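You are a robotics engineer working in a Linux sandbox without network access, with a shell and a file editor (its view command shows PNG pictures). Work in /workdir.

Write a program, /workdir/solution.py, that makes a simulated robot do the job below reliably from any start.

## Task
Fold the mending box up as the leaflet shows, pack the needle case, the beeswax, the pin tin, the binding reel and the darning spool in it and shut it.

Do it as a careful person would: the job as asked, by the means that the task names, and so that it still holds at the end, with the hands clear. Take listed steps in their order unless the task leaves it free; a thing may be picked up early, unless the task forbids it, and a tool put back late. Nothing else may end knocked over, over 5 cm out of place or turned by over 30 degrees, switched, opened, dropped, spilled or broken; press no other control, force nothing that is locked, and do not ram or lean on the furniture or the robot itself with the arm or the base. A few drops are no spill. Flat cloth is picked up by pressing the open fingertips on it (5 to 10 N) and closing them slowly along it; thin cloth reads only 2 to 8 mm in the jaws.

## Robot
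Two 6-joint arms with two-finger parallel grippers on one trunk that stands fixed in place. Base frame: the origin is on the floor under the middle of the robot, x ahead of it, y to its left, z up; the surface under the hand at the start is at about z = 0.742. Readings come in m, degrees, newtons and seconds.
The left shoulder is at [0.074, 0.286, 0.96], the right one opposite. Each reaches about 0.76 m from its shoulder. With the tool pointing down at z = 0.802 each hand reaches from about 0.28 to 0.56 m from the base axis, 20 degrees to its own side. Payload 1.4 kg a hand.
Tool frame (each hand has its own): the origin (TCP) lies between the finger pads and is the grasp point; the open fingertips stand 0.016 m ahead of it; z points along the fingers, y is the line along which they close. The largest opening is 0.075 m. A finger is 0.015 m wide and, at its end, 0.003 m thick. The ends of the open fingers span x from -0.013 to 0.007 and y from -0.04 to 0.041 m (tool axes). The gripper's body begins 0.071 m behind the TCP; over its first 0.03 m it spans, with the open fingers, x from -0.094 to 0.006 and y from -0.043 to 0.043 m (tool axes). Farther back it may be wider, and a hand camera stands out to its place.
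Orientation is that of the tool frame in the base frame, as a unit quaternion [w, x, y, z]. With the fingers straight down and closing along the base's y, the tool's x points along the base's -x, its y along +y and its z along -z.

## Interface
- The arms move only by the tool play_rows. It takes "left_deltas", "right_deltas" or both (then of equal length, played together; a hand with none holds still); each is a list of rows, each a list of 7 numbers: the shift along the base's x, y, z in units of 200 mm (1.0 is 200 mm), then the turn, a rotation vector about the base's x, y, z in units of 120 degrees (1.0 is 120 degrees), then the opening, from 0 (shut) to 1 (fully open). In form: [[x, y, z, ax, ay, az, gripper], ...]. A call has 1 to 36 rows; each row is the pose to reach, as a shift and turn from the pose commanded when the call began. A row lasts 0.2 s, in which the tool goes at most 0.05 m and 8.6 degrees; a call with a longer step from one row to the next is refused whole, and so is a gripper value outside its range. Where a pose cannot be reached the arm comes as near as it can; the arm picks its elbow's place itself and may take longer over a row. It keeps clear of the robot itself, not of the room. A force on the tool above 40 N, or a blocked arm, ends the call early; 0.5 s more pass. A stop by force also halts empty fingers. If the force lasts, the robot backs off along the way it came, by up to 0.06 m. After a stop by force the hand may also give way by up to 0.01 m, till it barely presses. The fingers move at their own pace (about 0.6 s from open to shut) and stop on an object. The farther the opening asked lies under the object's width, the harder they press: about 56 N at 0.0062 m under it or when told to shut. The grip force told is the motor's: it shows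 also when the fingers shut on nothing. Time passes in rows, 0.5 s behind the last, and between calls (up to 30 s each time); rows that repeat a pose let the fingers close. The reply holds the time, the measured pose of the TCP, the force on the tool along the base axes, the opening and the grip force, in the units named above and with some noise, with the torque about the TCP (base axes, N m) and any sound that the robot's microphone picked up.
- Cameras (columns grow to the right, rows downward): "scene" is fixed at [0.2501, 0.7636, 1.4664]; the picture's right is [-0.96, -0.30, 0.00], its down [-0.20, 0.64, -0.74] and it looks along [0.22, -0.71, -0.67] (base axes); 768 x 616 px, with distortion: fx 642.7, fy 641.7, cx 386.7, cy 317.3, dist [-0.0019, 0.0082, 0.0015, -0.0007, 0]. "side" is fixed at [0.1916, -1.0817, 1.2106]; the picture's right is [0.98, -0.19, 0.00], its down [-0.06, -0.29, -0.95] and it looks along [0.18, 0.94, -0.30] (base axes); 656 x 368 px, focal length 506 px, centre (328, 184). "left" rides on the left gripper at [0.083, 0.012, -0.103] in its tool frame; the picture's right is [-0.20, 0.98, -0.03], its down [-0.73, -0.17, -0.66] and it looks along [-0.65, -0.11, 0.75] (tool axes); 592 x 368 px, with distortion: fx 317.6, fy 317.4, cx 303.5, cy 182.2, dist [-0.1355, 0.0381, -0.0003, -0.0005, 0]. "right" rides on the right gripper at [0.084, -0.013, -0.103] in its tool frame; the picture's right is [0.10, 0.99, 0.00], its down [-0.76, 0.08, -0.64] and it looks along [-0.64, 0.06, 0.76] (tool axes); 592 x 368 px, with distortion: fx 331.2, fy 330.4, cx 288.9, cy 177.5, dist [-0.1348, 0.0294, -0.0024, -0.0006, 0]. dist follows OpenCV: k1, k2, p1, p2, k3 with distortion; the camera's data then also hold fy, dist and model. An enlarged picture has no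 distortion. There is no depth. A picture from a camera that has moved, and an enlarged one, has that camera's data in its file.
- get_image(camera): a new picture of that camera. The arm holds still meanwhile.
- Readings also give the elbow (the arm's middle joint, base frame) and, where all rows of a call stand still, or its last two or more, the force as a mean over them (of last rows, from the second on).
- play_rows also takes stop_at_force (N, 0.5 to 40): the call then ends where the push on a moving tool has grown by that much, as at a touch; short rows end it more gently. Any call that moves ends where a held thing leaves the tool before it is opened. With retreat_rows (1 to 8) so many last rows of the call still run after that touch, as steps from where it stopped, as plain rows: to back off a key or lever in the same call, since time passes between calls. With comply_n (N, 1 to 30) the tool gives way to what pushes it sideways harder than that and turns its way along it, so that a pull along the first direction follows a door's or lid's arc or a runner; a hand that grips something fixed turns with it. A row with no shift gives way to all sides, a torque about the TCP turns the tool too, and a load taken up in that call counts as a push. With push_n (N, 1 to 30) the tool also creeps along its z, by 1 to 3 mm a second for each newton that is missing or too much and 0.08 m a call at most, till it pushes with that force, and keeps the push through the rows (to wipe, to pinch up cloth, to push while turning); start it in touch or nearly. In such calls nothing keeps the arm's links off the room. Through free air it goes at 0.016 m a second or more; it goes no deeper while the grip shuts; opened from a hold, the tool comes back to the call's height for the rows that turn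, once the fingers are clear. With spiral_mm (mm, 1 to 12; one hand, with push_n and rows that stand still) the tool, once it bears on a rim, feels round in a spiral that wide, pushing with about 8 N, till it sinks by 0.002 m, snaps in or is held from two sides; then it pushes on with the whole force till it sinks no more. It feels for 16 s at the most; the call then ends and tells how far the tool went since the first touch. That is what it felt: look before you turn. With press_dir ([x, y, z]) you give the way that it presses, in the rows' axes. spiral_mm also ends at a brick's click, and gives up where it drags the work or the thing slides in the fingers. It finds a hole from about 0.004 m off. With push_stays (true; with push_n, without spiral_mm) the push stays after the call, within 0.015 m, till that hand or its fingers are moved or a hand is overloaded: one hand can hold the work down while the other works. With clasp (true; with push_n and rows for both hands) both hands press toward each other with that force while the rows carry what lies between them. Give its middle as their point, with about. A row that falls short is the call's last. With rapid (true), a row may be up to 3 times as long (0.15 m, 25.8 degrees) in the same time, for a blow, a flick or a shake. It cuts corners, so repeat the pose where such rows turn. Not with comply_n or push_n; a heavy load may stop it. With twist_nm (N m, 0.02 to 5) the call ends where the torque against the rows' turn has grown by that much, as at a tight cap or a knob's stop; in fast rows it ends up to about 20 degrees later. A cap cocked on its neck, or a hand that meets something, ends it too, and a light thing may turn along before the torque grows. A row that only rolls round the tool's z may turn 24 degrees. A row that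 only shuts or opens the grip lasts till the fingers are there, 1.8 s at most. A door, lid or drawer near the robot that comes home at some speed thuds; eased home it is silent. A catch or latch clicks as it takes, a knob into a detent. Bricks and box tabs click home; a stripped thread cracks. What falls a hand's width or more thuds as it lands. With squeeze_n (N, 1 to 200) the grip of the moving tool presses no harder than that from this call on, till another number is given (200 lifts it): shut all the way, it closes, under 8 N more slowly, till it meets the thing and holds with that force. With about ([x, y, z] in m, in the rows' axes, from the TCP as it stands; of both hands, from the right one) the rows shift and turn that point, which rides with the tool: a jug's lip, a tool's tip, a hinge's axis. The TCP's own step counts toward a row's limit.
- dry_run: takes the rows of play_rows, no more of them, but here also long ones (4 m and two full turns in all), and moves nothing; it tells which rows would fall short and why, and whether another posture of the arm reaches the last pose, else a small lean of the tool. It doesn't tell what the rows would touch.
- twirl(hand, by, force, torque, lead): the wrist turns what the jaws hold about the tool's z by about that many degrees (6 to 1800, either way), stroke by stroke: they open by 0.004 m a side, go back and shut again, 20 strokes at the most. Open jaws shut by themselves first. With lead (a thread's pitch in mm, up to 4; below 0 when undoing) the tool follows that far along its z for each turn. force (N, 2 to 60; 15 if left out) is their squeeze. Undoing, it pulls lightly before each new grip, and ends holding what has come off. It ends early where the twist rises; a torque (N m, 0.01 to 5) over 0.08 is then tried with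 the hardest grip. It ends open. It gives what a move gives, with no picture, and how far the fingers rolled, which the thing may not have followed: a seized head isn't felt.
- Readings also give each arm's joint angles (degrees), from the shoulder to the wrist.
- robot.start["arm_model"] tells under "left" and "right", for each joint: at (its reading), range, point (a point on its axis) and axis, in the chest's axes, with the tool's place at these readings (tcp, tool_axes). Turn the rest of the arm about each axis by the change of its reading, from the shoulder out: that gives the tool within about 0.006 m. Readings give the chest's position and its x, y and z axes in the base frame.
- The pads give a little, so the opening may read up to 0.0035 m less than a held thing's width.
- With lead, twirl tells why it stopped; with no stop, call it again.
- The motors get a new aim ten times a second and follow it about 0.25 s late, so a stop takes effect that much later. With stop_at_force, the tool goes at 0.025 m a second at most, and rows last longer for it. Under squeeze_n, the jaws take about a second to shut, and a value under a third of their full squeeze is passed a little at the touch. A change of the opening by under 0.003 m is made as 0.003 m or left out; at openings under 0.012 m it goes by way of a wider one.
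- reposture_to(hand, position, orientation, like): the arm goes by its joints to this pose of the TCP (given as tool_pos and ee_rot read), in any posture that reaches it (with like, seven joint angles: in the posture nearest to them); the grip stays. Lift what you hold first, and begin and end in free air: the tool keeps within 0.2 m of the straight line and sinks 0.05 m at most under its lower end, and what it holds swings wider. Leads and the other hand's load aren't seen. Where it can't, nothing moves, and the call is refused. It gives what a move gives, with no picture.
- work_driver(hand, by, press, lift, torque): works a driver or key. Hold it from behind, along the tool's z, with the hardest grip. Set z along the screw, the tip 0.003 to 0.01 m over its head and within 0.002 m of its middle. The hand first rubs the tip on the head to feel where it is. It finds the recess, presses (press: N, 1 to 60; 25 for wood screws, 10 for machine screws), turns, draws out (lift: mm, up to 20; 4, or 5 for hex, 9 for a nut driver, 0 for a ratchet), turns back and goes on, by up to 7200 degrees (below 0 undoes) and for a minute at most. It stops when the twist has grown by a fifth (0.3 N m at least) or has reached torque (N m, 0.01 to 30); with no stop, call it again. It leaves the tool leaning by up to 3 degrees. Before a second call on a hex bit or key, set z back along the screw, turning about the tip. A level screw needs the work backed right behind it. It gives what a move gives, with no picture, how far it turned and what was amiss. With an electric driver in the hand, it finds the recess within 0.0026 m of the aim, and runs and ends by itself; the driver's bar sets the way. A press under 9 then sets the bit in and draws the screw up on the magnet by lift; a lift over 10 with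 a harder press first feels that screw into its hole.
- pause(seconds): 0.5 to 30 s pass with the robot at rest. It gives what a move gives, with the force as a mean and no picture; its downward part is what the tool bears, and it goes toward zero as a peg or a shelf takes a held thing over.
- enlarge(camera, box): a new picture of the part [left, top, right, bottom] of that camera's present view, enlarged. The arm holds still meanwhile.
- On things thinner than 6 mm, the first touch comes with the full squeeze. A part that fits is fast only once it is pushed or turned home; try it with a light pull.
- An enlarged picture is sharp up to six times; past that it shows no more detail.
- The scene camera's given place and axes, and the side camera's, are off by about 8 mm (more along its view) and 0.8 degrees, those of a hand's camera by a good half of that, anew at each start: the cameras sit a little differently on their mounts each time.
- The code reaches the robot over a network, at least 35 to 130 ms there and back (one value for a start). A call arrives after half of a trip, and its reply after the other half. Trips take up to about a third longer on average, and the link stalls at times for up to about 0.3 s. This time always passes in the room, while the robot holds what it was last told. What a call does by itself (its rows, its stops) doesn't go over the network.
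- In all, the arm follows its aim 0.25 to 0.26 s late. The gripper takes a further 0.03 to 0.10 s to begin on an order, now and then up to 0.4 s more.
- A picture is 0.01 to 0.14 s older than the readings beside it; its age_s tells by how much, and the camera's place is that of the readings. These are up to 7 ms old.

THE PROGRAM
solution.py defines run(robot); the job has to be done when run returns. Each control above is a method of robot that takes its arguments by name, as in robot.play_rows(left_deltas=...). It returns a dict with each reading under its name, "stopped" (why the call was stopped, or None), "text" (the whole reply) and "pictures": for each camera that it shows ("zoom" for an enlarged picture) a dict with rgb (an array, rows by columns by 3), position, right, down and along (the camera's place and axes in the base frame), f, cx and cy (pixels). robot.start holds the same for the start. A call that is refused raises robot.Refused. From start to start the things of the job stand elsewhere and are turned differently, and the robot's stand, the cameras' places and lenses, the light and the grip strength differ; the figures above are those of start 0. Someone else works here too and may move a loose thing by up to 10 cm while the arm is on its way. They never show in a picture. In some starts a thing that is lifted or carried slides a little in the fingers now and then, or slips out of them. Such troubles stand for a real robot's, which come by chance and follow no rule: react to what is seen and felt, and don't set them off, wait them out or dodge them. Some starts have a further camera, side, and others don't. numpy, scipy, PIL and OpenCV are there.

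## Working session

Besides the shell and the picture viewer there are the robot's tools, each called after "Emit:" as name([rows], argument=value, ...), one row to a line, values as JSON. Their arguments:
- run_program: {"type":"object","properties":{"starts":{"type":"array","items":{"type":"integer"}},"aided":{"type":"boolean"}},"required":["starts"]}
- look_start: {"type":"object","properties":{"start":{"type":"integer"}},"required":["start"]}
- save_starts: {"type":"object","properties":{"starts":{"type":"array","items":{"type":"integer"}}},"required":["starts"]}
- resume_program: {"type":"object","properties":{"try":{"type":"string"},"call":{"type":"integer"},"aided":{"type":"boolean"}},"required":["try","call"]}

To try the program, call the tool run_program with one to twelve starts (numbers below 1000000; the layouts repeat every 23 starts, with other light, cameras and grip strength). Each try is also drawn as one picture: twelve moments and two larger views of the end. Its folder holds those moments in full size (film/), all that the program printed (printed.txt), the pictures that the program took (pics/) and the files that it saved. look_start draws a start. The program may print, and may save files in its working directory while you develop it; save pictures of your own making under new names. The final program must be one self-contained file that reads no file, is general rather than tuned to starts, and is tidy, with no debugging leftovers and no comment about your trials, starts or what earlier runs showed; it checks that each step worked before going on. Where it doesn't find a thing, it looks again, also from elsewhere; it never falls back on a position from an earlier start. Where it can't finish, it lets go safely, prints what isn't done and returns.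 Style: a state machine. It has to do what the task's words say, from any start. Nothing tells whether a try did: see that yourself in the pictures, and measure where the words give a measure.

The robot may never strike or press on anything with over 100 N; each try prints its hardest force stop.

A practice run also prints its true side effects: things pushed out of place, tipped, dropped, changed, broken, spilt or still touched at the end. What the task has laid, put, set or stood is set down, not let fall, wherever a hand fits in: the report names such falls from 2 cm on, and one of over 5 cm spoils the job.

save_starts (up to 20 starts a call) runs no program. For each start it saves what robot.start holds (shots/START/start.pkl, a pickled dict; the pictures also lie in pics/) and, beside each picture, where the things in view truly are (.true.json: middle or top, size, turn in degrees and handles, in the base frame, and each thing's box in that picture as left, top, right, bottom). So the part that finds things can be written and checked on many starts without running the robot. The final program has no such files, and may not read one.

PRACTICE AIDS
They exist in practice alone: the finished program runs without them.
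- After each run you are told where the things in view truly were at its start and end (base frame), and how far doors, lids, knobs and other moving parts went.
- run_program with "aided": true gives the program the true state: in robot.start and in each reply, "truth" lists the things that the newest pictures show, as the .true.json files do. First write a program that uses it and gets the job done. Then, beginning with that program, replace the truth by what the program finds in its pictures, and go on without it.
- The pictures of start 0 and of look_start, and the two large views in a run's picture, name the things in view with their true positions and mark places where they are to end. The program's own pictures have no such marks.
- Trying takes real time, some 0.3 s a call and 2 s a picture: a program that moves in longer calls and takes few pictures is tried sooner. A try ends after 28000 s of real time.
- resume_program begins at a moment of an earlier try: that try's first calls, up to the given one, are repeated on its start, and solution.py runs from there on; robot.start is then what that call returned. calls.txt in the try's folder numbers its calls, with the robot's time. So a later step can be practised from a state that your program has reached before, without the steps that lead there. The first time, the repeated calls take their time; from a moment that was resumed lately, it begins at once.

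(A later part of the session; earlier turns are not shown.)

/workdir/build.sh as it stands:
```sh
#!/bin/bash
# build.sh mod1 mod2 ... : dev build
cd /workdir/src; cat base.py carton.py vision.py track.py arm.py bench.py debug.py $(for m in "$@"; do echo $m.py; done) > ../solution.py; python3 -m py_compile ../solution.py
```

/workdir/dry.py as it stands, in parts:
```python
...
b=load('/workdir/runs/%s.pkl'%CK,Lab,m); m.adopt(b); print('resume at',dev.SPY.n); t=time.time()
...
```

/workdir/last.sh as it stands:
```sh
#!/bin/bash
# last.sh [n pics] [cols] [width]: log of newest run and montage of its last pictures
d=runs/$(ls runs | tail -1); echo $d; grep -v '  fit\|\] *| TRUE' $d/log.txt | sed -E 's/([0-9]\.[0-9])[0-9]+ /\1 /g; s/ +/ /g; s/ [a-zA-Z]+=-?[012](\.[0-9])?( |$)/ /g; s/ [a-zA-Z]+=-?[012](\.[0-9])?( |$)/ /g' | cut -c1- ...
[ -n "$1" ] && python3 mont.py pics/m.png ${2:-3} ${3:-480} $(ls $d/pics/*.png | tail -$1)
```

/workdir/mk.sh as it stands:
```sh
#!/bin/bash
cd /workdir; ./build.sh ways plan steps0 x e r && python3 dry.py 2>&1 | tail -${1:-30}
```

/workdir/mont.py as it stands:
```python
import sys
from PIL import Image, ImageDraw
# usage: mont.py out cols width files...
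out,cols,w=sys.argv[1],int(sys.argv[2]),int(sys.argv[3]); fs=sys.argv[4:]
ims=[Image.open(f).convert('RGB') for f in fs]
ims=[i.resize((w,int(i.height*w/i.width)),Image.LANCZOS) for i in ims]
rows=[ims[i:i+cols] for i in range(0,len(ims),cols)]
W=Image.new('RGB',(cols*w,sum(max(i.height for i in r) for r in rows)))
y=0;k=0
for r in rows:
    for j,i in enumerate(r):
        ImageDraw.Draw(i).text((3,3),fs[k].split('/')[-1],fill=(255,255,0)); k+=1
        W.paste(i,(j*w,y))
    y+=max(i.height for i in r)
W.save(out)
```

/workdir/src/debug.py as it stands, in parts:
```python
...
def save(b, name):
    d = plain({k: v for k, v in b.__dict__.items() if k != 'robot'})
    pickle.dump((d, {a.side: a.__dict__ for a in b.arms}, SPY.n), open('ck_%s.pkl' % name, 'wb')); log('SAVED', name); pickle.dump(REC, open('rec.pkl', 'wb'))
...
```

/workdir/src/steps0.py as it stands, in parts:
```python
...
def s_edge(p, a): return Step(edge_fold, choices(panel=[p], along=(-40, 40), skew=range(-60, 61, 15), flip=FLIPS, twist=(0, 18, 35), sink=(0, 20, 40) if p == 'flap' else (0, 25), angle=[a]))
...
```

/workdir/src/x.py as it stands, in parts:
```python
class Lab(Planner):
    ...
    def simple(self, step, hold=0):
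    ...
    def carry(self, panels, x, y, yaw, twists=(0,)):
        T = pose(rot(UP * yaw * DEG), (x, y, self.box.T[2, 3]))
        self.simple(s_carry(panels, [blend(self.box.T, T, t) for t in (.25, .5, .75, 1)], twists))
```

```bash
cd /workdir && cat src/ways.py src/plan.py src/steps0.py
```

```text
# ---------------------------------------------------------------------------------------------
# Ways to work the carton. Each gives the hand's stations for one choice of grip and posture.
# ---------------------------------------------------------------------------------------------

Station = namedtuple('Station', 'phase T gap box touch push', defaults=((), np.zeros(3)))
BLADE = np.array([(x, y, 16 - back) for back in np.arange(0.3, 50) for x in (5.5, 0, -6.5 - 0.7 * back) for y in (0, 3 + back / 7)]) * MM


def choices(**values):
    return [dict(zip(values, row)) for row in itertools.product(*values.values())]


def hand_of(name):
    return 1 if name.endswith('R') else -1


def blade(T, gap, fingers=(1, -1)):
    """Points on the edges of the fingers."""
    return apply(T, np.vstack([(BLADE + (0, gap / 2, 0)) * (1, finger, 1) for finger in fingers]))


def touching(T, points, box, panel):
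    """The tool moved square to a panel till the first of its points meets the outer face, and that spot of the panel."""
    local = apply(inv(box.frame[panel]), points)
    local = local[within(PANELS[panel]['outline'], local)]
    spot = local[local[:, 2].argmax()]
    return shifted(T, box.along(0, 0, -THICK / 2 - spot[2], panel)), spot / MM


def gripping(box, panel, spot, inward, skew, flip):
    """Tool pose that holds a panel by its faces, with the fingertips at this spot."""
    z = rot(UP * skew * DEG) @ vec(*inward, 0)
    return tip_at(box.frame[panel][:3, :3] @ np.column_stack([flip * np.cross(UP, z), flip * UP, z]), box.at(*spot, 0, panel))


def backed(T, distance):
    return shifted(T, -distance * T[:3, 2])


def rocked(box, crease, angle):
    """The whole carton tipped over the front or back edge of its floor."""
    return box.placed(box.T @ turn_about(PANELS[crease]['hinge'], PANELS[crease]['axis'], -angle * DEG))


def ear_lift(box, ear, flip, follow):
    """One finger bears on the end of a flat ear and takes it up by friction."""
    end, inward = (-130, box.along(0, 1)) if ear.startswith('ear') else (124, box.along(0, -1))
    gap, x = 0.03, hand_of(ear) * (110 if end < 0 else 113)
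    R = aimed(-UP + 0.14 * inward, flip * box.along(1, 0))
    pad = TIP - vec(0, gap / 2, 0) * np.sign(R[:, 1] @ inward)

    def at(state, ahead, up=0.0):
        turn = state.frame[ear][:3, :3] @ box.T[:3, :3].T
        turned = rot(rotvec(turn) * follow) @ R
        return pose(turned, state.at(x, end, -1.1, ear) + turn @ inward * ahead + UP * up - turned @ pad), gap, state

    flat = box.bent(**{ear: 0})
    near = NAMES
    way = [Station('over', *at(flat, -0.005, 0.03)), Station('near', *at(flat, -0.005, 0.009)),
           Station('meet', *at(flat, -0.005), near), Station('meet', *at(flat, 0), near, -4 * UP),
           Station('meet', *at(flat, 0.001), near, 3.5 * inward - 4 * UP)]
    for angle in (10, 22, 36, 52, 68):
        state = box.bent(**{ear: angle})
        way.append(Station('lift', *at(state, 0.001), [ear], 3.5 * state.along(0, -np.sign(end), 0, ear)))
    away = shifted(way[-1].T, 0.02 * UP - 0.01 * inward)
    return way + [Station('leave', away, gap, box.bent(**{ear: 32})), Station('leave', shifted(away, 0.02 * UP), gap, box.bent(**{ear: 32}))], 0


def straddling(box, panel, T, spot, gap, run):
    """Stations that bring the open fingers round a panel and shut them, and by how much they rub it on the way."""
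    T = tip_at(T[:3, :3], box.at(*spot, 0, panel))
    normal = box.along(0, 0, 1, panel)
    inward = unit(T[:3, 2] - normal * (normal @ T[:3, 2]))
    T = shifted(T, 0.009 * (T[:3, 2] - inward))
    T = shifted(T, UP * max(0, box.T[2, 3] - 0.5 * MM - blade(T, gap)[:, 2].min()))
    rub = 0
    for finger in (1, -1):
        local = apply(inv(box.frame[panel]), blade(T, gap, [finger]))
        rub = (THICK / 2 - local[within(PANELS[panel]['outline'], local), 2] * np.sign(finger * T[:3, 1] @ normal)).max(initial=rub)
    near = shifted(T, 2 * MM * UP - run * inward)
    return [Station('over', backed(near, 0.025), gap, box), Station('near', near, gap, box),
            Station('meet', T, gap, box, [panel]), Station('grip', T, 0.0, box, [panel])], rub


def releasing(station, run):
    return [station._replace(phase='open', gap=0.024), station._replace(phase='leave', gap=0.024, T=backed(station.T, run))]


def side_fold(box, ear, twist, skew, flip, angle, backward=0):
    """Take a raised ear by its faces, and with it swing the side wall up to this angle. Past upright the ear is bent back."""
    side, m = PANELS[ear]['parent'], hand_of(ear)
    end = -1 if ear.startswith('ear') else 1
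    spot = (m * 115, end * 104 - 2)

    def held(phase, wall, bend):
        state = box.bent(**{side: wall, ear: bend})
        return Station(phase, gripping(state, ear, spot, (-m, 0), m * end * skew, flip), 0.0, state, [ear, side])

    start, rest = box[side] + twist, resting(angle) + 5
    way, rub = straddling(box, ear, held('bend', start, box[ear]).T, spot, 0.026, 0.03)
    way += [held('bend', wall, np.interp(wall, (85, 112, 128), (box[ear], 2, -backward))) for wall in np.linspace(start, angle, 7)]
    way += [held('ease', wall, np.interp(wall, (95, 128), (box[ear] if angle <= 90 else 5, -backward))) for wall in np.linspace(angle, rest, 4)[1:]]
    return way + releasing(way[-1], 0.05), rub / 0.005 + abs(skew - 10) / 200 + twist / 300


def leaning(box, tilt, bearing, roll):
    return box.T[:3, :3] @ rot(tilt * DEG * level_axes(bearing * DEG)[0]) @ aimed(-UP, level_axes(roll * DEG)[0])


def bearing_on(R, gap, fingers, box, panel, edge, depth):
    """Tool pose in which the fingers bear on a wall's outer face this far in from its edge, or with their flank on that edge."""
    F, axis = box.frame[panel], PANELS[panel]['axis']
    inward, z = np.cross(axis, UP), R[:, 2] @ F[:3, :3]
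    slope = rot(axis * max(0, math.atan2(-z[2], z @ inward)))
    inward, ahead, edge = F[:3, :3] @ slope @ inward, F[:3, :3] @ slope @ UP, box.at(*edge, -1.5, panel)
    P = blade(pose(R), gap, fingers)
    start = P[(P @ (R[:, 2] + ahead / 3)).argmax()]
    P = P[(start - P) @ inward < depth] - start
    return pose(R, edge + depth * inward - start - (P @ ahead).max() * ahead)


def ear_fold(box, ear, tilt, bearing, roll, follow, angle):
    """Shut fingertips sweep a standing ear round, well past square."""
    end, R = -1 if ear.startswith('ear') else 1, leaning(box, tilt, bearing, roll)
    way, cost = [], 0
    for bend in np.linspace(min(box[ear], 20), angle, 6):
        state = box.bent(**{ear: bend})
        T = tip_at(R @ rot(-UP * hand_of(ear) * end * follow * bend * DEG), state.at(hand_of(ear) * 111, end * 113, 0, ear))
        met, spot = touching(T, blade(T, 0), state, ear)
        cost = max(cost, (apart(met, T)[0] / 0.014) ** 2, (110 - abs(spot[1])) / 20)
        way.append(Station('bend', met, 0.0, state, [ear], state.along(0, 0, 1.5, ear)))
    clear = shifted(way[0].T, way[0].box.along(0, 0, -0.012, ear))
    eased = [station._replace(phase='ease', push=np.zeros(3)) for station in way[-2:1:-1]]
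    return [Station('over', shifted(clear, 0.045 * UP), 0.0, box), Station('near', clear, 0.0, box)] + way + eased + [
        eased[-1]._replace(phase='leave', T=backed(eased[-1].T, 0.055))], cost


def rocking(box, crease, side, skew, flip, angle):
    """Hold a side wall and tip the tray onto its front or back wall, which the table folds."""
    m, end = hand_of(side), -1 if crease == 'front' else 1
    spot = (m * 109, end * 40)

    def held(phase, tilt, bend):
        state = rocked(box.bent(**{crease: max(tilt, bend)}), crease, tilt)
        return Station(phase, shifted(gripping(state, side, spot, (-m, 0), -m * end * skew, flip), UP * MM * min(tilt, 2)), 0.0, state, [side])

    way = straddling(box, side, held('meet', 0, 0).T, spot, 0.026, 0.048)[0]
    way += [held('bend', tilt, box[crease]) for tilt in np.linspace(0, angle, 6)[1:]]
    way += [held('ease', tilt, resting(angle) + 5) for tilt in np.linspace(angle, 0, 6)[1:]]
    return way + releasing(way[-1], 0.06), abs(skew - 20) / 200


def carrying(box, panel, along, twist, skew, flip, route):
    """Take the carton by a panel that stands up, and slide it through the poses of the route."""
    m = hand_of(panel)
    spot, inward = {'ear': ((m * 112, -108), (0, 1)), 'rea': ((m * 112, 102), (0, -1)), 'sid': ((m * 111, along), (-m, 0)),
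                    'fro': ((along, -97), (0, 1))}[panel[:3]]
    held = box.bent(**{panel: box[panel] + twist})
    T = gripping(held, panel, spot, inward, skew, flip)
    way, touch = straddling(box, panel, T, spot, 0.032, 0.042)[0], [panel]
    if panel == 'front':
        middle, touch = box.along(0, 0.0033), ['front', 'top', 'inner', 'earL', 'earR']
        way, T = [s._replace(T=shifted(s.T, middle), touch=touch) for s in way], shifted(T, middle)
    way += [Station('carry', place @ inv(box.T) @ T, 0.0, held.placed(place), touch) for place in [box.T] + route]
    return way + releasing(way[-1], 0.05), abs(skew) / 150 + twist / 150


def rolling(box, x, skew, flip, tilt):
    """One finger pushes the inner wall up and over; the other comes down outside, and the two press the double wall shut."""
    def at(phase, front, top, inner, force):
        state, curl = box.bent(front=front, top=top, inner=inner), top + inner
        R = box.T[:3, :3] @ rot(vec(np.interp(curl, (90, 155), (tilt, 0)) * DEG, 0, 0)) @ rot(vec(0, skew * DEG, 0)) @ aimed(-UP, (flip, 0, 0))
        finger, gap = np.sign(R[:, 1] @ box.along(0, 1)), np.interp(front, (30, 70), (0.012, 0.046))
        if curl > 90:
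            gap = min(gap, apply(inv(box.T), state.at(x, -156, -1.5, 'inner'))[1] + 0.0785 + 0.005 * (curl < 170))
        push = state.along(0, 0, force, 'inner')
        push[:2] *= np.interp(curl, (90, 140), (1, 0))
        return Station(phase, bearing_on(R, gap, [finger], state, 'inner', (x, -168.4), 0.0125), gap, state, ['front', 'top', 'inner'], push)

    now, top, inner = box['front'], box['top'], box['inner']
    first = at('near', now, top, inner, 0)
    way = [first._replace(phase='over', T=shifted(first.T, box.along(0, -0.03, 0.03))), first._replace(T=shifted(first.T, box.along(0, -0.012)))]
    way += [at('raise', front, top + 6, inner + 5, 2) for front in np.linspace(now, 90, 4)]
    way += [at('roll', 91, curl, 13, 5) for curl in (15, 30, 45, 60, 75, 90)]
    way += [at('roll', 90, 92, curl, 6) for curl in (25, 38, 50, 62, 74)]
    last = at('press', 90, 90, 90, 0)
    return way + [last._replace(gap=0.0), last._replace(phase='open', gap=0.03),
                  last._replace(phase='leave', gap=0.03, T=backed(last.T, 0.065))], abs(skew) / 120 + abs(x) / 200 + abs(tilt - 30) / 100


def seating(box, x, skew, flip):
    """Shut fingertips press on the double wall from above, which sends its tabs home."""
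    R = box.T[:3, :3] @ rot(vec(0, skew * DEG, 0)) @ aimed(-UP, (0, flip, 0))
    T, touch = tip_at(R, box.at(x, -72, 46)), ['front', 'top', 'inner', 'earL', 'earR']
    over = Station('over', shifted(T, 0.04 * UP), 0.0, box)
    return [over, Station('near', shifted(T, 0.008 * UP), 0.0, box, touch), Station('press', T, 0.0, box, touch, -18 * UP),
            Station('ease', T, 0.0, box, touch), over._replace(phase='leave')], abs(skew) / 100 + abs(x) / 200


def edge_fold(box, panel, along, skew, flip, twist, sink, angle):
    """Take a wing or the flap by its faces and bend it to this angle, while the lid sinks by `sink` degrees."""
    m = hand_of(panel)
    spot, inward = ((along, 279.5), (0, -1)) if panel == 'flap' else ((m * 103, 205 + along / 2), (-m, 0))

    def held(phase, bend, low):
        state = rocked(box.bent(**{panel: bend}), 'back', low)
        return Station(phase, gripping(state, panel, spot, inward, skew, flip), 0.0, state, [panel])

    way = straddling(box, panel, held('bend', box[panel] + twist, 0).T, spot, 0.034, 0.035)[0]
    way += [held('bend', *both) for both in np.linspace((box[panel] + twist, 0), (angle, sink), 6)]
    way += [held('ease', *both) for both in np.linspace((angle, sink), (resting(angle) + 5, 0), 4)[1:]]
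    return way + releasing(way[-1], 0.045), abs(skew) / 250 + sink / 250 + twist / 300


def resting(angle):
    """The angle that a crease springs back to after it was bent this far."""
    return np.interp(angle, (15, 47, 87, 108, 137, 170), (0, 19, 43, 55, 76, 111))


class Repertoire:
    """All the ways of one step, as arrays, with what each leaves between the hand and the carton."""

    def __init__(self, box, script, options):
        made = [(option, *script(box, **option)) for option in options]
        made = [m for m in made if m[2] < 1]
        self.box, self.script, self.options, self.cost = box, script, [m[0] for m in made], np.array([m[2] for m in made])
        self.ways = [m[1] for m in made]
        self.T, self.gap, self.push = (np.array([[getattr(s, field) for s in way] for way in self.ways]) for field in ('T', 'gap', 'push'))
        self.known = {}

    def hand_ease(self, arm, k):
        """1 or more where the hand has ample room beside the carton and over the table; 0 where it has none."""
        if (arm, k) not in self.known:
            B = arm.hand_balls(self.T[k], self.gap[k])
            gaps = panel_gaps(np.array([s.box.stack for s in self.ways[k]]), B)
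            gaps[:, :FINGERS] += np.array([[name in s.touch for name in NAMES] for s in self.ways[k]])[:, None]
            gaps = np.minimum(gaps.min(2), B[..., 2] - B[..., 3] - self.box.T[2, 3] + (np.arange(B.shape[1]) < PADS) * 0.008)
            self.known[arm, k] = min(gaps[:, :PADS].min() / 0.003, gaps[:, PADS:].min() / 0.012)
        return self.known[arm, k]


Plan = namedtuple('Plan', 'merit arm option pin')


class Planner(Bench):
    """Chooses an arm and a way for a step, and a place where the other hand can hold the carton down meanwhile."""

    def offers(self, stock, M):
        """The ways that an arm can take with the carton moved by M, the likeliest first."""
        ranked = []
        for arm in self.arms if stock.ways else ():
            Q = arm.reach(M @ stock.T)
            sent = Q + arm.lean(Q, stock.push @ M[:3, :3].T)
            ease = np.minimum(arm.spare(Q), arm.spare(sent)).min(1) / (10 * DEG)
            smooth = np.abs(np.diff(Q, axis=1)).max((1, 2)) < 70 * DEG
            ranked += [(min(ease[k], 1) - stock.cost[k], ease[k], arm, k, Q[k], sent[k]) for k in np.where((ease > 0.25) & smooth)[0]]
        for bound, ease, arm, k, Q, sent in sorted(ranked, key=lambda r: -r[0]):
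            ease = min(ease, stock.hand_ease(arm, k), 1)
            if ease > 0.25:
                B = arm.balls(np.vstack([Q, sent]), np.tile(stock.gap[k], 2))
                links = B[:len(Q), :LINKS]
                low = min(panel_gaps(M @ np.array([s.box.stack for s in stock.ways[k]]), links).min(), (links[..., 2] - links[..., 3]).min() - self.table)
                ease = min(ease, (self.room(arm, B).min() - 0.01) / 0.02, low / 0.02)
                if ease > 0.25:
                    yield bound, ease, arm, k, B

    def pins(self, arm, box, force, spots):
        """Postures in which shut fingertips can press the carton down, the room they have, and their balls."""
        rows = np.array(list(itertools.product(range(len(spots)), (0, 20, 35, 50), (-35, 0, 35), (-100, -50, 0, 50, 100))))
        P = apply(box.T, np.c_[spots, np.full(len(spots), 1.5)] * MM)[rows[:, 0]]
        yaw = np.arctan2(*(P - arm.base)[:, 1::-1].T)
        T = arm.chain(np.c_[-arm.mirror * yaw, 0 * yaw, 0 * yaw, (rows[:, 1:] * (-1, 1, 1) + (180, 90, 0)) * DEG])[0]
        T[:, :3, 3] = P - T[:, :3, :3] @ TIP - UP * ((blade(np.eye(4), 0) - TIP) @ T[:, 2, :3].T).min(0)[:, None]
        Q, above = arm.reach(T), arm.reach(pose(p=0.04 * UP) @ T)
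        sent = Q + arm.lean(Q, -force * UP)
        ease = np.min([arm.spare(q) for q in (Q, sent, above)], 0) / (10 * DEG)
        T, Q, sent, ease = (a[ease > 0.25] for a in (T, Q, sent, ease))
        B = np.stack([arm.balls(Q, 0.0), arm.balls(sent, 0.0)], 1)
        if len(B):
            gaps = panel_gaps(box.stack, B[:, 0])
            gaps[:, LINKS:LINKS + PADS, 0] = 1
            ease = np.min([ease, (self.room(arm, B).min(1) - 0.01) / 0.02, gaps.min((1, 2)) / 0.016 - 0.15, 1.3 * -T[:, 2, 2] - 0.2], 0)
        best = np.argsort(-ease)[:(ease > 0.25).sum()]
        return T[best], ease[best], B[best]

    def plan(self, stock, hold=None, M=np.eye(4), enough=9.0):
        """The best plan, or None. `hold` is the force with which the other hand presses, and the spots where it may."""
        best, pins, tried = None, {}, 0
        for bound, ease, arm, k, B in self.offers(stock, M):
            if best and best.merit >= min(bound, enough) or tried == 12:
                break
            pin = None
            if hold:
                if arm not in pins:
                    pins[arm] = self.pins(self.other(arm), stock.box.placed(M @ stock.box.T), *hold)
                T, pin_ease, P = pins[arm]
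                if not len(T):
                    continue
                tried += 1
                between = ball_gap(bulk(P).reshape(len(P), -1, 4), bulk(B[::2]).reshape(-1, 4))
                likely = np.argsort(-np.minimum(pin_ease, between / 0.03))[:4]
                both = np.minimum(pin_ease[likely], (ball_gap(P[likely], B.reshape(-1, 4)).min(1) - 0.012) / 0.025)
                ease, pin = min(ease, both.max()), T[likely[both.argmax()]]
            if ease > 0.25 and (best is None or ease - stock.cost[k] > best.merit):
                best = Plan(ease - stock.cost[k], arm, stock.options[k], pin)
        return best


def bulk(B):
    """The few balls that make up most of an arm."""
    return B[..., np.r_[5:LINKS, LINKS + PADS:B.shape[-2]:4, LINKS, -7, -6], :]


FLIPS = (1, -1)
FLOOR = list(itertools.product((-60, 0, 60), (-45, 0, 45)))
POSTURES = [dict(tilt=tilt, bearing=bearing, roll=roll) for tilt, step in ((0, 360), (20, 60), (40, 45)) for bearing in range(0, 360, step) for roll in range(0, 360, 45)]
Step = namedtuple('Step', 'script options hold', defaults=(None,))
def s_lift(*ears): return Step(ear_lift, choices(ear=ears, flip=FLIPS, follow=[0.35]), (20, FLOOR))
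def s_side(ear, a, back=0): return Step(side_fold, choices(ear=[ear], twist=(0, 12, 24, 36), skew=range(-50, 71, 15), flip=FLIPS, angle=[a], backward=[back]))
def s_ear(ear, a=140): return Step(ear_fold, [dict(ear=ear, follow=f, angle=a, **p) for p in POSTURES for f in (0, 0.7)], (12, FLOOR))
def s_rock(c, a): return Step(rocking, choices(crease=[c], side=('sideL', 'sideR'), skew=(0, 10, 20, 30, 38, 46), flip=FLIPS, angle=[a]))
def s_roll(): return Step(rolling, choices(x=(-30, 0, 30), skew=(-40, -20, 0, 20, 40), flip=FLIPS, tilt=(20, 30, 40)), (25, list(itertools.product((-50, -25, 0, 25, 50), (10, 35)))))
def s_edge(p, a): return Step(edge_fold, choices(panel=[p], along=(-40, 40), skew=range(-60, 61, 15), flip=FLIPS, twist=(0, 18, 35), sink=(0, 20, 40) if p == 'flap' else (0, 25), angle=[a]))
def s_carry(panels, route, twists=(0,)): return Step(carrying, choices(panel=panels, along=(-40, 0, 40), twist=twists, skew=(-30, 0, 30), flip=FLIPS, route=[route]))
def s_seat(): return Step(seating, choices(x=(-30, 0, 30), skew=(-30, -15, 0, 15, 30), flip=FLIPS))
```

```bash
cd /workdir && cat src/x.py src/e.py src/r.py src/debug.py dry.py mock.py feas.py why.py dev.py
```

```text
class Lab(Planner):
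    def look(self, tag=''):
        if isinstance(self.robot.r, globals().get('Mock', ())): return
        shot = self.scene_shot(self.box.carry(CUT_OF, CUT_AT))
        tell(tag)
        def tp(t): t = t['mending box']; return pose(rot(UP * t['yaw'] * DEG), t['centre'])
        T = self.box0.T @ inv(tp(self.truth0)) @ tp(SPY.truth) if 'mending box' in SPY.truth else self.box.T.copy()
        T[2, 3] = self.box0.T[2, 3]
        box = Carton(T, {**self.box.angles, **true_angles()})
        self.box, _, found = fit(box, [shot], place=(0, 0, 0.02, 0.003, 0.003, 0), radii=(5, 3, 2))
        log('  fit', share(found), local(self, T[:3, 3]))

    def glance(self, arm, tag):
        if isinstance(self.robot.r, globals().get('Mock', ())): return
        self.robot.get_image(camera=arm.side); t = true_angles()
        log(' ', tag, 'err', (arm.tip - apply(arm.aim, TIP)) @ self.box.T[:3, :3] / MM, 'push', arm.push @ self.box.T[:3, :3], 'w', arm.width / MM,
            ' '.join('%s=%g' % kv for kv in sorted(t.items()) if abs(kv[1] - self.box[kv[0]]) > 3), SPY.truth.get('mending box', {}).get('tilt'))

    def unpin(self, arm):
        if arm.push.any():
            self.park(self.other(arm))
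            self.move(arm); self.move(arm, shifted(arm.aim, 0.04 * UP))

    def begin(self, step):
        stock = Repertoire(self.box, step.script, step.options); plan = self.plan(stock, step.hold)
        if (plan is None or plan.merit < 0) and step.script is not carrying:
            C = [(x, y, w, pose(rot(UP * w * DEG), (x, y, self.box.T[2, 3]))) for x in (.36, .40, .44) for y in (.15, .2, .25) for w in range(-110, 21, 10)]
            for x, y, w, T in sorted(C, key=lambda c: np.dot(apart(c[3], self.box.T), (1, .15))):
                if all((p := self.plan(stock, step.hold, T @ pose(rot(UP * d * DEG)) @ inv(self.box.T), 0.2)) and p.merit > 0.2 for d in (0, 6, -6)):
                    log('relocate', x, y, w); self.carry(['front'] * (self.box['inner'] > 80) or [p for p in ('sideL', 'sideR') if self.box[p] > 25], x, y, w, (0, 20, 35))
                    plan = self.plan(Repertoire(self.box, step.script, step.options), step.hold); break
        if plan is None: raise Stuck('no plan for ' + step.script.__name__)
        arm, other = plan.arm, self.other(plan.arm)
        log('==', step.script.__name__, arm.side, {k: v for k, v in plan.option.items() if k != 'route'}, plan.merit, None if plan.pin is None else local(self, apply(plan.pin, TIP)))
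        for a in self.arms: self.unpin(a); a.bias = np.zeros(3)
        way = step.script(self.box, **plan.option)[0]
        if step.hold:
            self.park(arm)
            self.travel(other, other.reach(shifted(plan.pin, 0.04 * UP)), 0.0)
            self.move(other, shifted(plan.pin, 0.004 * UP), speed=0.05); self.move(other, push=-step.hold[0] * UP)
        else:
            self.park(other)
        self.travel(arm, arm.reach(way[0].T), way[0].gap)
        self.look()
        return arm, step.script(self.box, **plan.option)[0]

    def go(self, arm, way, *phases, speed=0.06):
        self.follow({arm: [(s.T, s.gap, s.push) for s in way if s.phase in phases]}, speed)

    def bear(self, arm, stations, limit=14):
        """Push through the stations, with as much force as it takes to keep up with them."""
        force = np.linalg.norm(stations[0].push)
        for s in stations:
            way = unit(s.push)
            for _ in range(4):
                self.move(arm, shifted(s.T, 0.45 * MM * force * way), gap=s.gap, push=force * way, speed=0.04)
                lag, used = (apply(arm.aim, TIP) - arm.tip) @ way, force
                force = np.clip(force + 230 * lag, 0, limit)
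                if lag < 3 * MM or used == limit:
                    break
            self.glance(arm, '%s %d' % (s.phase, sum(s.box[n] for n in s.touch)))

    def simple(self, step, hold=0):
        arm, way = self.begin(step)
        for phase in dict.fromkeys(s.phase for s in way[1:]):
            part = [s for s in way if s.phase == phase]
            if phase in ('bend', 'raise', 'roll') and part[0].push.any(): self.bear(arm, part)
            else:
                self.go(arm, way, phase, speed=0.03 if phase in ('meet', 'grip', 'press') else 0.06)
                if phase in ('grip', 'bend', 'lift', 'press'): self.glance(arm, phase)
            if phase == 'near': self.settle(arm)
            if phase == 'press' and step.script is rolling:
                self.move(arm, squeeze_n=10); self.glance(arm, 'sq')
                for n in (10, 16, 22):
                    self.move(arm, shifted(arm.aim, -0.001 * UP), push=-n * UP); self.robot.pause(seconds=1); self.glance(arm, 'down')
                self.move(arm); self.glance(arm, 'rest'); self.move(arm, gap=0.014, speed=0.003); self.glance(arm, 'loose'); self.move(arm, squeeze_n=200)
            if phase in ('bend', 'carry') and hold: self.robot.pause(seconds=hold)
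        self.box = way[-1].box
        self.look('done')
        return arm

    def carry(self, panels, x, y, yaw, twists=(0,)):
        T = pose(rot(UP * yaw * DEG), (x, y, self.box.T[2, 3]))
        self.simple(s_carry(panels, [blend(self.box.T, T, t) for t in (.25, .5, .75, 1)], twists))


CK = '032_start18/ck_square'
def job(b):
    b.simple(s_roll()); b.unpin(b.left); b.look('unpinned'); save(b, 'roll')
    b.simple(s_rock('back', 90), 10); save(b, 'back')

def run(robot):
    b = load('/workdir/runs/%s.pkl' % CK, Lab, robot)
    try: job(b)
    except Exception:
        import traceback; log(traceback.format_exc()[-600:])

import pickle, time as _time
np.set_printoptions(linewidth=200, suppress=True, precision=2)
class Spy:
    """dev wrapper: counts calls, keeps truth"""
    def __init__(s, robot):
        s.r = robot; s.start = robot.start; s.Refused = robot.Refused; s.n = 0; s.truth = {}; s.last = None; s.clock = 0
    def __getattr__(s, name):
        def f(**kw):
            s.n += 1
            r = getattr(s.r, name)(**kw); s.last = r; s.clock = r.get('clock', s.clock)
            if 'truth' in r: s.truth = {t['name'].replace('mending box ', ''): t for t in r['truth']}
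            odd = [l for l in r['text'].splitlines() if not l.startswith(('left_', 'right_', 'clock', 'chest', 'taken')) and 'joints allow' not in l and 'times; it' not in l]
            if odd: log('  REPLY', odd)
            return r
        return f
SPY = None; REC = []
def log(*a):
    with open('log.txt', 'a') as f: print('[%d %.0fs]' % (SPY.n, SPY.clock) if SPY else '', *[round(float(x), 2) if isinstance(x, (float, np.floating)) else x for x in a], file=f)
def spy(robot):
    global SPY
    SPY = Spy(robot); return SPY
TRUE = {'left side': 'sideL', 'right side': 'sideR', 'left front ear': 'earL', 'right front ear': 'earR', 'left back ear': 'rearL', 'right back ear': 'rearR', 'front wall': 'front', 'wall top': 'top', 'inner wall': 'inner', 'back wall': 'back', 'lid': 'lid', 'left lid wing': 'wingL', 'right lid wing': 'wingR', 'lid flap': 'flap'}
def true_angles(): return {TRUE[k]: t['now'] for k, t in SPY.truth.items() if k in TRUE}
def tell(*a):
    b = SPY.truth.get('mending box', {})
    log(*a, '| TRUE', b.get('centre'), b.get('yaw'), b.get('tilt'), ' '.join('%s=%g' % kv for kv in sorted(true_angles().items()) if kv[1]))
def plain(o):
    if isinstance(o, dict): return {k: plain(v) for k, v in o.items()}
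    if isinstance(o, (list, tuple)): return type(o)(plain(v) for v in o)
    if isinstance(o, Arm): return {'__arm': o.side}
    if type(o).__name__ in ('Carton', 'View', 'Shot', 'Item', 'Ground'): return {'__c': type(o).__name__, 'd': plain({k: v for k, v in o.__dict__.items() if k not in ('colour', 'pale', 'dark')})}
    return o
def unplain(o, arms):
    if isinstance(o, dict):
        if '__arm' in o: return arms[o['__arm']]
        if '__c' in o:
            c = globals()[o['__c']]; x = c.__new__(c); x.__dict__.update(unplain(o['d'], arms)); return x
        return {k: unplain(v, arms) for k, v in o.items()}
    if isinstance(o, (list, tuple)): return type(o)(unplain(v, arms) for v in o)
    return o
def save(b, name):
    d = plain({k: v for k, v in b.__dict__.items() if k != 'robot'})
    pickle.dump((d, {a.side: a.__dict__ for a in b.arms}, SPY.n), open('ck_%s.pkl' % name, 'wb')); log('SAVED', name); pickle.dump(REC, open('rec.pkl', 'wb'))
def load(path, cls, robot=None):
    d, ad, n = pickle.load(open(path, 'rb')); arms = {}
    for k, v in ad.items(): arms[k] = Arm.__new__(Arm); arms[k].__dict__.update({'push': np.zeros(3), **v})
    b = cls.__new__(cls); b.__dict__.update(unplain(d, arms))
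    if robot: b.robot = spy(robot); SPY.n = n
    return b
def peek(b, P, half=0.07, cams=('scene',)):
    for cam in cams:
        v = b.scene if cam == 'scene' else b.sideview
        u = v.project(P); h = half * v.f[0] / np.linalg.norm(P - v.T[:3, 3]); w = h * v.w / v.h
        try: b.robot.enlarge(camera=cam, box=[int(max(0, u[0] - w)), int(max(0, u[1] - h)), int(min(v.w, u[0] + w)), int(min(v.h, u[1] + h))])
        except Exception as e: log('peek', e)
def local(b, P): return apply(inv(b.box.T), P) / MM
def state(b, arm, tag=''):
    log(tag, arm.side, 'aim', local(b, apply(arm.aim, TIP)), 'tip', local(b, arm.tip), 'F', arm.force @ b.box.T[:3, :3], 'w', arm.width / MM)
import os; os.environ['M']='ways plan steps0 x e r'
from dev import *
import dev
exec(open('mock.py').read(),dev.__dict__)
os.chdir('/tmp'); os.system('rm -f log.txt')
n=int(CK.split('start')[1].split('/')[0]); m=dev.Mock(pickle.load(open('/workdir/shots/%d/start.pkl'%(n%23),'rb')))
b=load('/workdir/runs/%s.pkl'%CK,Lab,m); m.adopt(b); print('resume at',dev.SPY.n); t=time.time()
try: job(b)
finally: os.system('cut -c1-200 log.txt|grep -v SAVED'); print(time.time()-t)
# kinematic mock robot; exec'd after dev
class Mock:
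    Refused = Exception
    def __init__(s, start):
        s.start = start; s.state = {k: v for k, v in start.items() if k != 'pictures'}; s.state.update(stopped=None, text=''); s.rows = 0; s.bench = None
        s.cmd = {}
        for side in ('left', 'right'):
            w, x, y, z = start[side + '_ee_rot']; s.cmd[side] = pose(Rot.from_quat([x, y, z, w]).as_matrix(), start[side + '_tool_pos'])
    def adopt(s, b):
        s.bench = b
        for a in b.arms: s.cmd[a.side] = a.command.copy(); s.show(a.side, a.reading)
    def show(s, side, T):
        x, y, z, w = Rot.from_matrix(T[:3, :3]).as_quat(); s.state[side + '_ee_rot'] = [w, x, y, z]; s.state[side + '_tool_pos'] = T[:3, 3].tolist()
    def play_rows(s, **kw):
        for side in ('left', 'right'):
            rows = kw.get(side + '_deltas')
            if rows:
                assert 1 <= len(rows) <= 36 and np.isfinite(rows).all()
                r = np.array(rows[-1]); T = s.cmd[side]
                s.cmd[side] = T = pose(rot(r[3:6] * 120 * DEG) @ T[:3, :3], T[:3, 3] + r[:3] * 0.2)
                if s.bench: a = getattr(s.bench, side); T = a.chain(a.goal)[0]
                s.show(side, T); s.state[side + '_grip_width'] = max(r[6] * OPEN, 0.0021); n = len(rows)
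        s.state['clock'] += 0.2 * n + 0.6
        return dict(s.state)
    def pause(s, seconds): s.state['clock'] += seconds; return dict(s.state)
    def get_image(s, camera): return dict(s.state, pictures=s.start['pictures'])
    def enlarge(s, camera, box): return dict(s.state, pictures={'zoom': s.start['pictures'][camera]})
import os; os.environ['M']='ways plan steps0'
from dev import *
st=pickle.load(open('shots/0/start.pkl','rb'))
class R: start=st
b=Planner(R)
A1=dict(sideL=80,sideR=80); A2=dict(A1,earL=80,earR=80,rearL=80,rearR=80); A3=dict(A2,front=30)
A4=dict(sideL=90,sideR=90,earL=90,earR=90,rearL=82,rearR=82,front=90,top=90,inner=90); A5=dict(A4,back=52)
def fmap(tag,step,angles,places=[(.32,.3),(.42,.3),(.34,.15),(.42,.15)]):
    t=time.time(); stock=Repertoire(Carton(pose(p=(0,0,.7435)),angles),step.script,step.options); t1=time.time()-t; out=[]
    for x,y in places:
        s=''
        for yaw in range(-180,180,15):
            p=b.plan(stock,step.hold,pose(rot(UP*yaw*DEG),(x,y,0)))
            s+=('.' if yaw%90 else ':') if p is None else (p.arm.side[0].upper() if p.merit>0.3 else p.arm.side[0])
        out.append(s)
    print('%-14s'%tag,'  '.join(out),len(stock.ways),'%.1f %.1f'%(t1,time.time()-t))
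import os; os.environ.setdefault('M','ways plan steps0 x')
from dev import *
def why(b,stock,M=np.eye(4),top=3):
    out=[]
    for arm in b.arms:
        Q=arm.reach(M@stock.T)
        for k in range(len(Q)):
            sp=np.minimum(Q[k]-arm.low,arm.high-Q[k]).min(0)/(10*DEG)
            if sp.min()<-3: continue
            B=arm.balls(Q[k],stock.gap[k]); links=B[:,:LINKS]
            low=min(panel_gaps(M@np.array([s.box.stack for s in stock.ways[k]]),links).min(),(links[...,2]-links[...,3]).min()-b.table)
            c=dict({'q%d'%j:sp[j] for j in range(6)},hand=stock.hand_ease(arm,k),room=(b.room(arm,B).min()-.01)/.02,low=low/.02)
            out.append((min(c.values()),arm.side[0],[v for v in stock.options[k].values() if not isinstance(v,list)],{n:round(float(v),1) for n,v in c.items() if v<.6}))
    return [o[1:] for o in sorted(out,key=lambda o:-o[0])[:top]]
def hand(b,stock,k,arm=None):
    arm=arm or b.left
    B=arm.hand_balls(stock.T[k],stock.gap[k]); g=panel_gaps(np.array([s.box.stack for s in stock.ways[k]]),B)
    g[:, :FINGERS] += np.array([[name in s.touch for name in NAMES] for s in stock.ways[k]])[:, None]
    low=B[...,2]-B[...,3]-stock.box.T[2,3]
    for i,s in enumerate(stock.ways[k]):
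        f=lambda G:'%s %.1f'%(NAMES[G.min(0).argmin()],G.min()/MM)
        print(s.phase,'pads',f(g[i,:PADS]),'low %.1f'%(low[i,:PADS].min()/MM),'| body',f(g[i,PADS:]),'low %.1f'%(low[i,PADS:].min()/MM),'gap %.0f'%(s.gap/MM))
import pickle,sys,glob,time,os
MODS=['base','carton','vision','track','arm','bench','debug']+[m for m in os.environ.get('M','').split() if m]
for m in MODS: exec(compile(open(f'/workdir/src/{m}.py').read(),f'/workdir/src/{m}.py','exec'))
np.set_printoptions(linewidth=200,suppress=True,precision=3)
```

```bash
cd /workdir && cat > src/e.py <<'E'

CK = '036_start18/ck_back'
def job(b):
    b.simple(s_edge('wingL', 100)); save(b, 'wl')
    b.simple(s_edge('flap', 108)); save(b, 'flap')
E
ls runs | tail -3; ./mk.sh
```

```text
034_start18
035_start18
036_start18
[493 0s] == edge_fold left {'panel': 'wingL', 'along': 40, 'skew': -30, 'flip': -1, 'twist': 18, 'sink': 25, 'angle': 100} 0.72 None
[501 17s] == edge_fold left {'panel': 'flap', 'along': -40, 'skew': 30, 'flip': -1, 'twist': 35, 'sink': 0, 'angle': 108} 0.76 None
resume at 493
2.633702039718628
```

Emit:
resume_program(try="036_start18", call=493, aided=true)

```text
start 18: the program ran to its end; ended at 812 s after 27 calls; force stops 0; side effects: none; picture: runs/037_start18/film.png
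truly, at the start (base frame, m): mending box middle [0.409, 0.192, 0.742], turned -49.0 degrees; needle case middle [0.517, -0.211, 0.759], turned -22.0 degrees; mending box inside top [0.41, 0.193, 0.743], turned -49.0 degrees; beeswax middle [0.515, -0.129, 0.759], turned 44.0 degrees; pin tin middle [0.575, -0.125, 0.76], turned -82.0 degrees; binding reel middle [0.665, -0.204, 0.76], turned 62.0 degrees; darning spool middle [0.608, -0.204, 0.763], turned -128.0 degrees; mending box wall top middle [0.316, 0.111, 0.742], turned to -0.0 degrees (shut 90.0, open 0.0); mending box inner wall middle [0.298, 0.095, 0.742], turned to 0.0 degrees (shut 90.0, open 0.0); mending box front wall middle [0.335, 0.127, 0.742], turned to -0.0 degrees (shut 90.0, open 0.0); mending box right front ear middle [0.408, 0.041, 0.742], turned to -0.0 degrees (shut 90.0, open 0.0); mending box left front ear middle [0.259, 0.211, 0.742], turned to -0.0 degrees (shut 90.0, open 0.0); mending box right side middle [0.483, 0.106, 0.742], turned to 0.0 degrees (shut 90.0, open 0.0); mending box left side middle [0.335, 0.277, 0.742], turned to 0.0 degrees (shut 90.0, open 0.0); mending box back wall middle [0.483, 0.256, 0.742], turned to -0.0 degrees (shut 90.0, open 0.0); mending box right back ear middle [0.557, 0.171, 0.742], turned to 0.0 degrees (shut 90.0, open 0.0)
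truly, at the end (base frame, m): mending box middle [0.379, 0.253, 0.742], turned -19.0 degrees; needle case middle [0.517, -0.211, 0.759], turned -22.0 degrees; mending box inside top [0.379, 0.255, 0.743], turned -19.0 degrees; beeswax middle [0.515, -0.129, 0.759], turned 44.0 degrees; pin tin middle [0.575, -0.125, 0.76], turned -82.0 degrees; binding reel middle [0.665, -0.204, 0.76], turned 62.0 degrees; darning spool middle [0.608, -0.204, 0.763], turned -128.0 degrees; mending box lid flap middle [0.452, 0.469, 0.868], turned to 52.6 degrees (shut 90.0, open 0.0); mending box left lid wing middle [0.339, 0.44, 0.821], turned to 48.6 degrees (shut 90.0, open 0.0); mending box lid middle [0.433, 0.414, 0.809], turned to 0.0 degrees (shut 90.0, open 0.0); mending box left back ear middle [0.338, 0.344, 0.764], turned to 89.7 degrees (shut 90.0, open 0.0); mending box right lid wing middle [0.532, 0.383, 0.811], turned to 1.0 degrees (shut 90.0, open 0.0); mending box back wall middle [0.409, 0.342, 0.755], turned to 35.9 degrees (shut 90.0, open 0.0); mending box right back ear middle [0.466, 0.3, 0.764], turned to 91.6 degrees (shut 90.0, open 0.0); mending box left side middle [0.292, 0.283, 0.764], turned to 88.9 degrees (shut 90.0, open 0.0); mending box right side middle [0.466, 0.224, 0.764], turned to 88.6 degrees (shut 90.0, open 0.0)
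truly, parts that move: mending box wall top turns from 90 (shut) to 0 (open) degrees: -0 at the start, -0 to 98.1 on the way, 80.8 at the end; mending box inner wall turns from 90 (shut) to 0 (open) degrees: 0 at the start, 0 to 109.8 on the way, 98.1 at the end; mending box front wall turns from 90 (shut) to 0 (open) degrees: -0 at the start, -0 to 90.7 on the way, 89.4 at the end; mending box right front ear turns from 90 (shut) to 0 (open) degrees: -0 at the start, -0 to 95.5 on the way, 89.5 at the end; mending box left front ear turns from 90 (shut) to 0 (open) degrees: -0 at the start, -0 to 93.6 on the way, 89.5 at the end; mending box right side turns from 90 (shut) to 0 (open) degrees: 0 at the start, 0 to 90.2 on the way, 88.6 at the end; mending box left side turns from 90 (shut) to 0 (open) degrees: 0 at the start, 0 to 89 on the way, 88.9 at the end; mending box back wall turns from 90 (shut) to 0 (open) degrees: -0 at the start, -0.7 to 82.6 on the way, 35.9 at the end
```

```bash
cd /workdir && N=60 ./last.sh 8 4 400
```

```text
runs/037_start18
[493 0s] == edge_fold left {'panel': 'wingL', 'along': 40, 'skew': -30, 'flip': -1, 'twist': 18, 'sink': 25, 'angle': 100} 0.7 None
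[500 778s] grip err [ 1.0 -1.9 2.56] push [0. 0. 0.] w 2.3 wingL=17.2 0
[502 782s] bend err [ 3.0 -0.4 2.36] push [0. 0. 0.] w 2.3 wingL=97.4 24
[506 787s] done | TRUE [0.375, 0.251, 0.742] -19.0 0 back=37.4 earL=89.5 rearL=89.7 rearR=91.7 sideL=89 wingL=48.7 
[506 787s] SAVED wl
[506 787s] == edge_fold left {'panel': 'flap', 'along': -40, 'skew': 30, 'flip': -1, 'twist': 35, 'sink': 0, 'angle': 108} 0.7 None
[514 803s] grip err [-0.2 -2.2 2.74] push [0. 0. 0.] w 3.8 back=34 flap=32.2 2
[516 807s] bend err [0.2 0.7 2.02] push [0. 0. 0.] w 3.4 flap=103.8 0
[520 812s] done | TRUE [0.379, 0.253, 0.742] -19.0 0 back=35.9 flap=52.6 rearL=89.7 rearR=91.6 sideL=88.9 sideR=88.6 wingL=48.6 
[520 812s] SAVED flap
```

```bash
cd /workdir && cat > src/e.py <<'E'

CK = '037_start18/ck_flap'
def job(b):
    b.carry(['front'], 0.35, 0.28, -98)
    b.simple(s_edge('wingR', 100)); save(b, 'wr')
    b.simple(s_edge('wingR', 150), 10)
    b.simple(s_edge('wingL', 150), 10); save(b, 'wings')
E
./mk.sh; cat top.py | head -40; ls pics | head -50
```

```text
[520 0s] == carrying left {'panel': 'front', 'along': -40, 'twist': 0, 'skew': 0, 'flip': 1} 1.0 None
[527 13s] == edge_fold left {'panel': 'wingR', 'along': 40, 'skew': -15, 'flip': 1, 'twist': 35, 'sink': 0, 'angle': 100} 0.34 None
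[535 30s] == edge_fold left {'panel': 'wingR', 'along': -40, 'skew': -15, 'flip': 1, 'twist': 0, 'sink': 0, 'angle': 150} 0.94 None
[544 53s] == edge_fold left {'panel': 'wingL', 'along': -40, 'skew': 15, 'flip': -1, 'twist': 0, 'sink': 0, 'angle': 150} 0.94 None
resume at 520
3.6663753986358643
from dev import *
ims=[]
for s in range(23):
    st=pickle.load(open(f'shots/{s}/start.pkl','rb')); v=View(st['pictures']['scene'])
    c=0.0042
    Y,X=np.meshgrid(np.arange(0.75,-0.4,-c),np.arange(0.95,0.0,-c))
    im=sample(v.rgb,v.project(np.stack([X,Y,X*0+0.74],-1))).copy()
    px=lambda x,y:(int((0.75-y)/c),int((0.95-x)/c))
    for y in (0.3,-0.3):
        cv2.circle(im,px(.06,y),4,(255,0,0),-1); cv2.circle(im,px(.06,y),int(.53/c),(255,0,0) if y>0 else (0,0,255),1)
    cv2.putText(im,str(s),(3,14),0,.5,(255,255,0),2)
    ims.append(im)
ims.append(ims[0]*0)
cv2.imwrite('pics/m.png',np.vstack([np.hstack(ims[i:i+6]) for i in range(0,24,6)])[...,::-1])
m.png
m2.png
```

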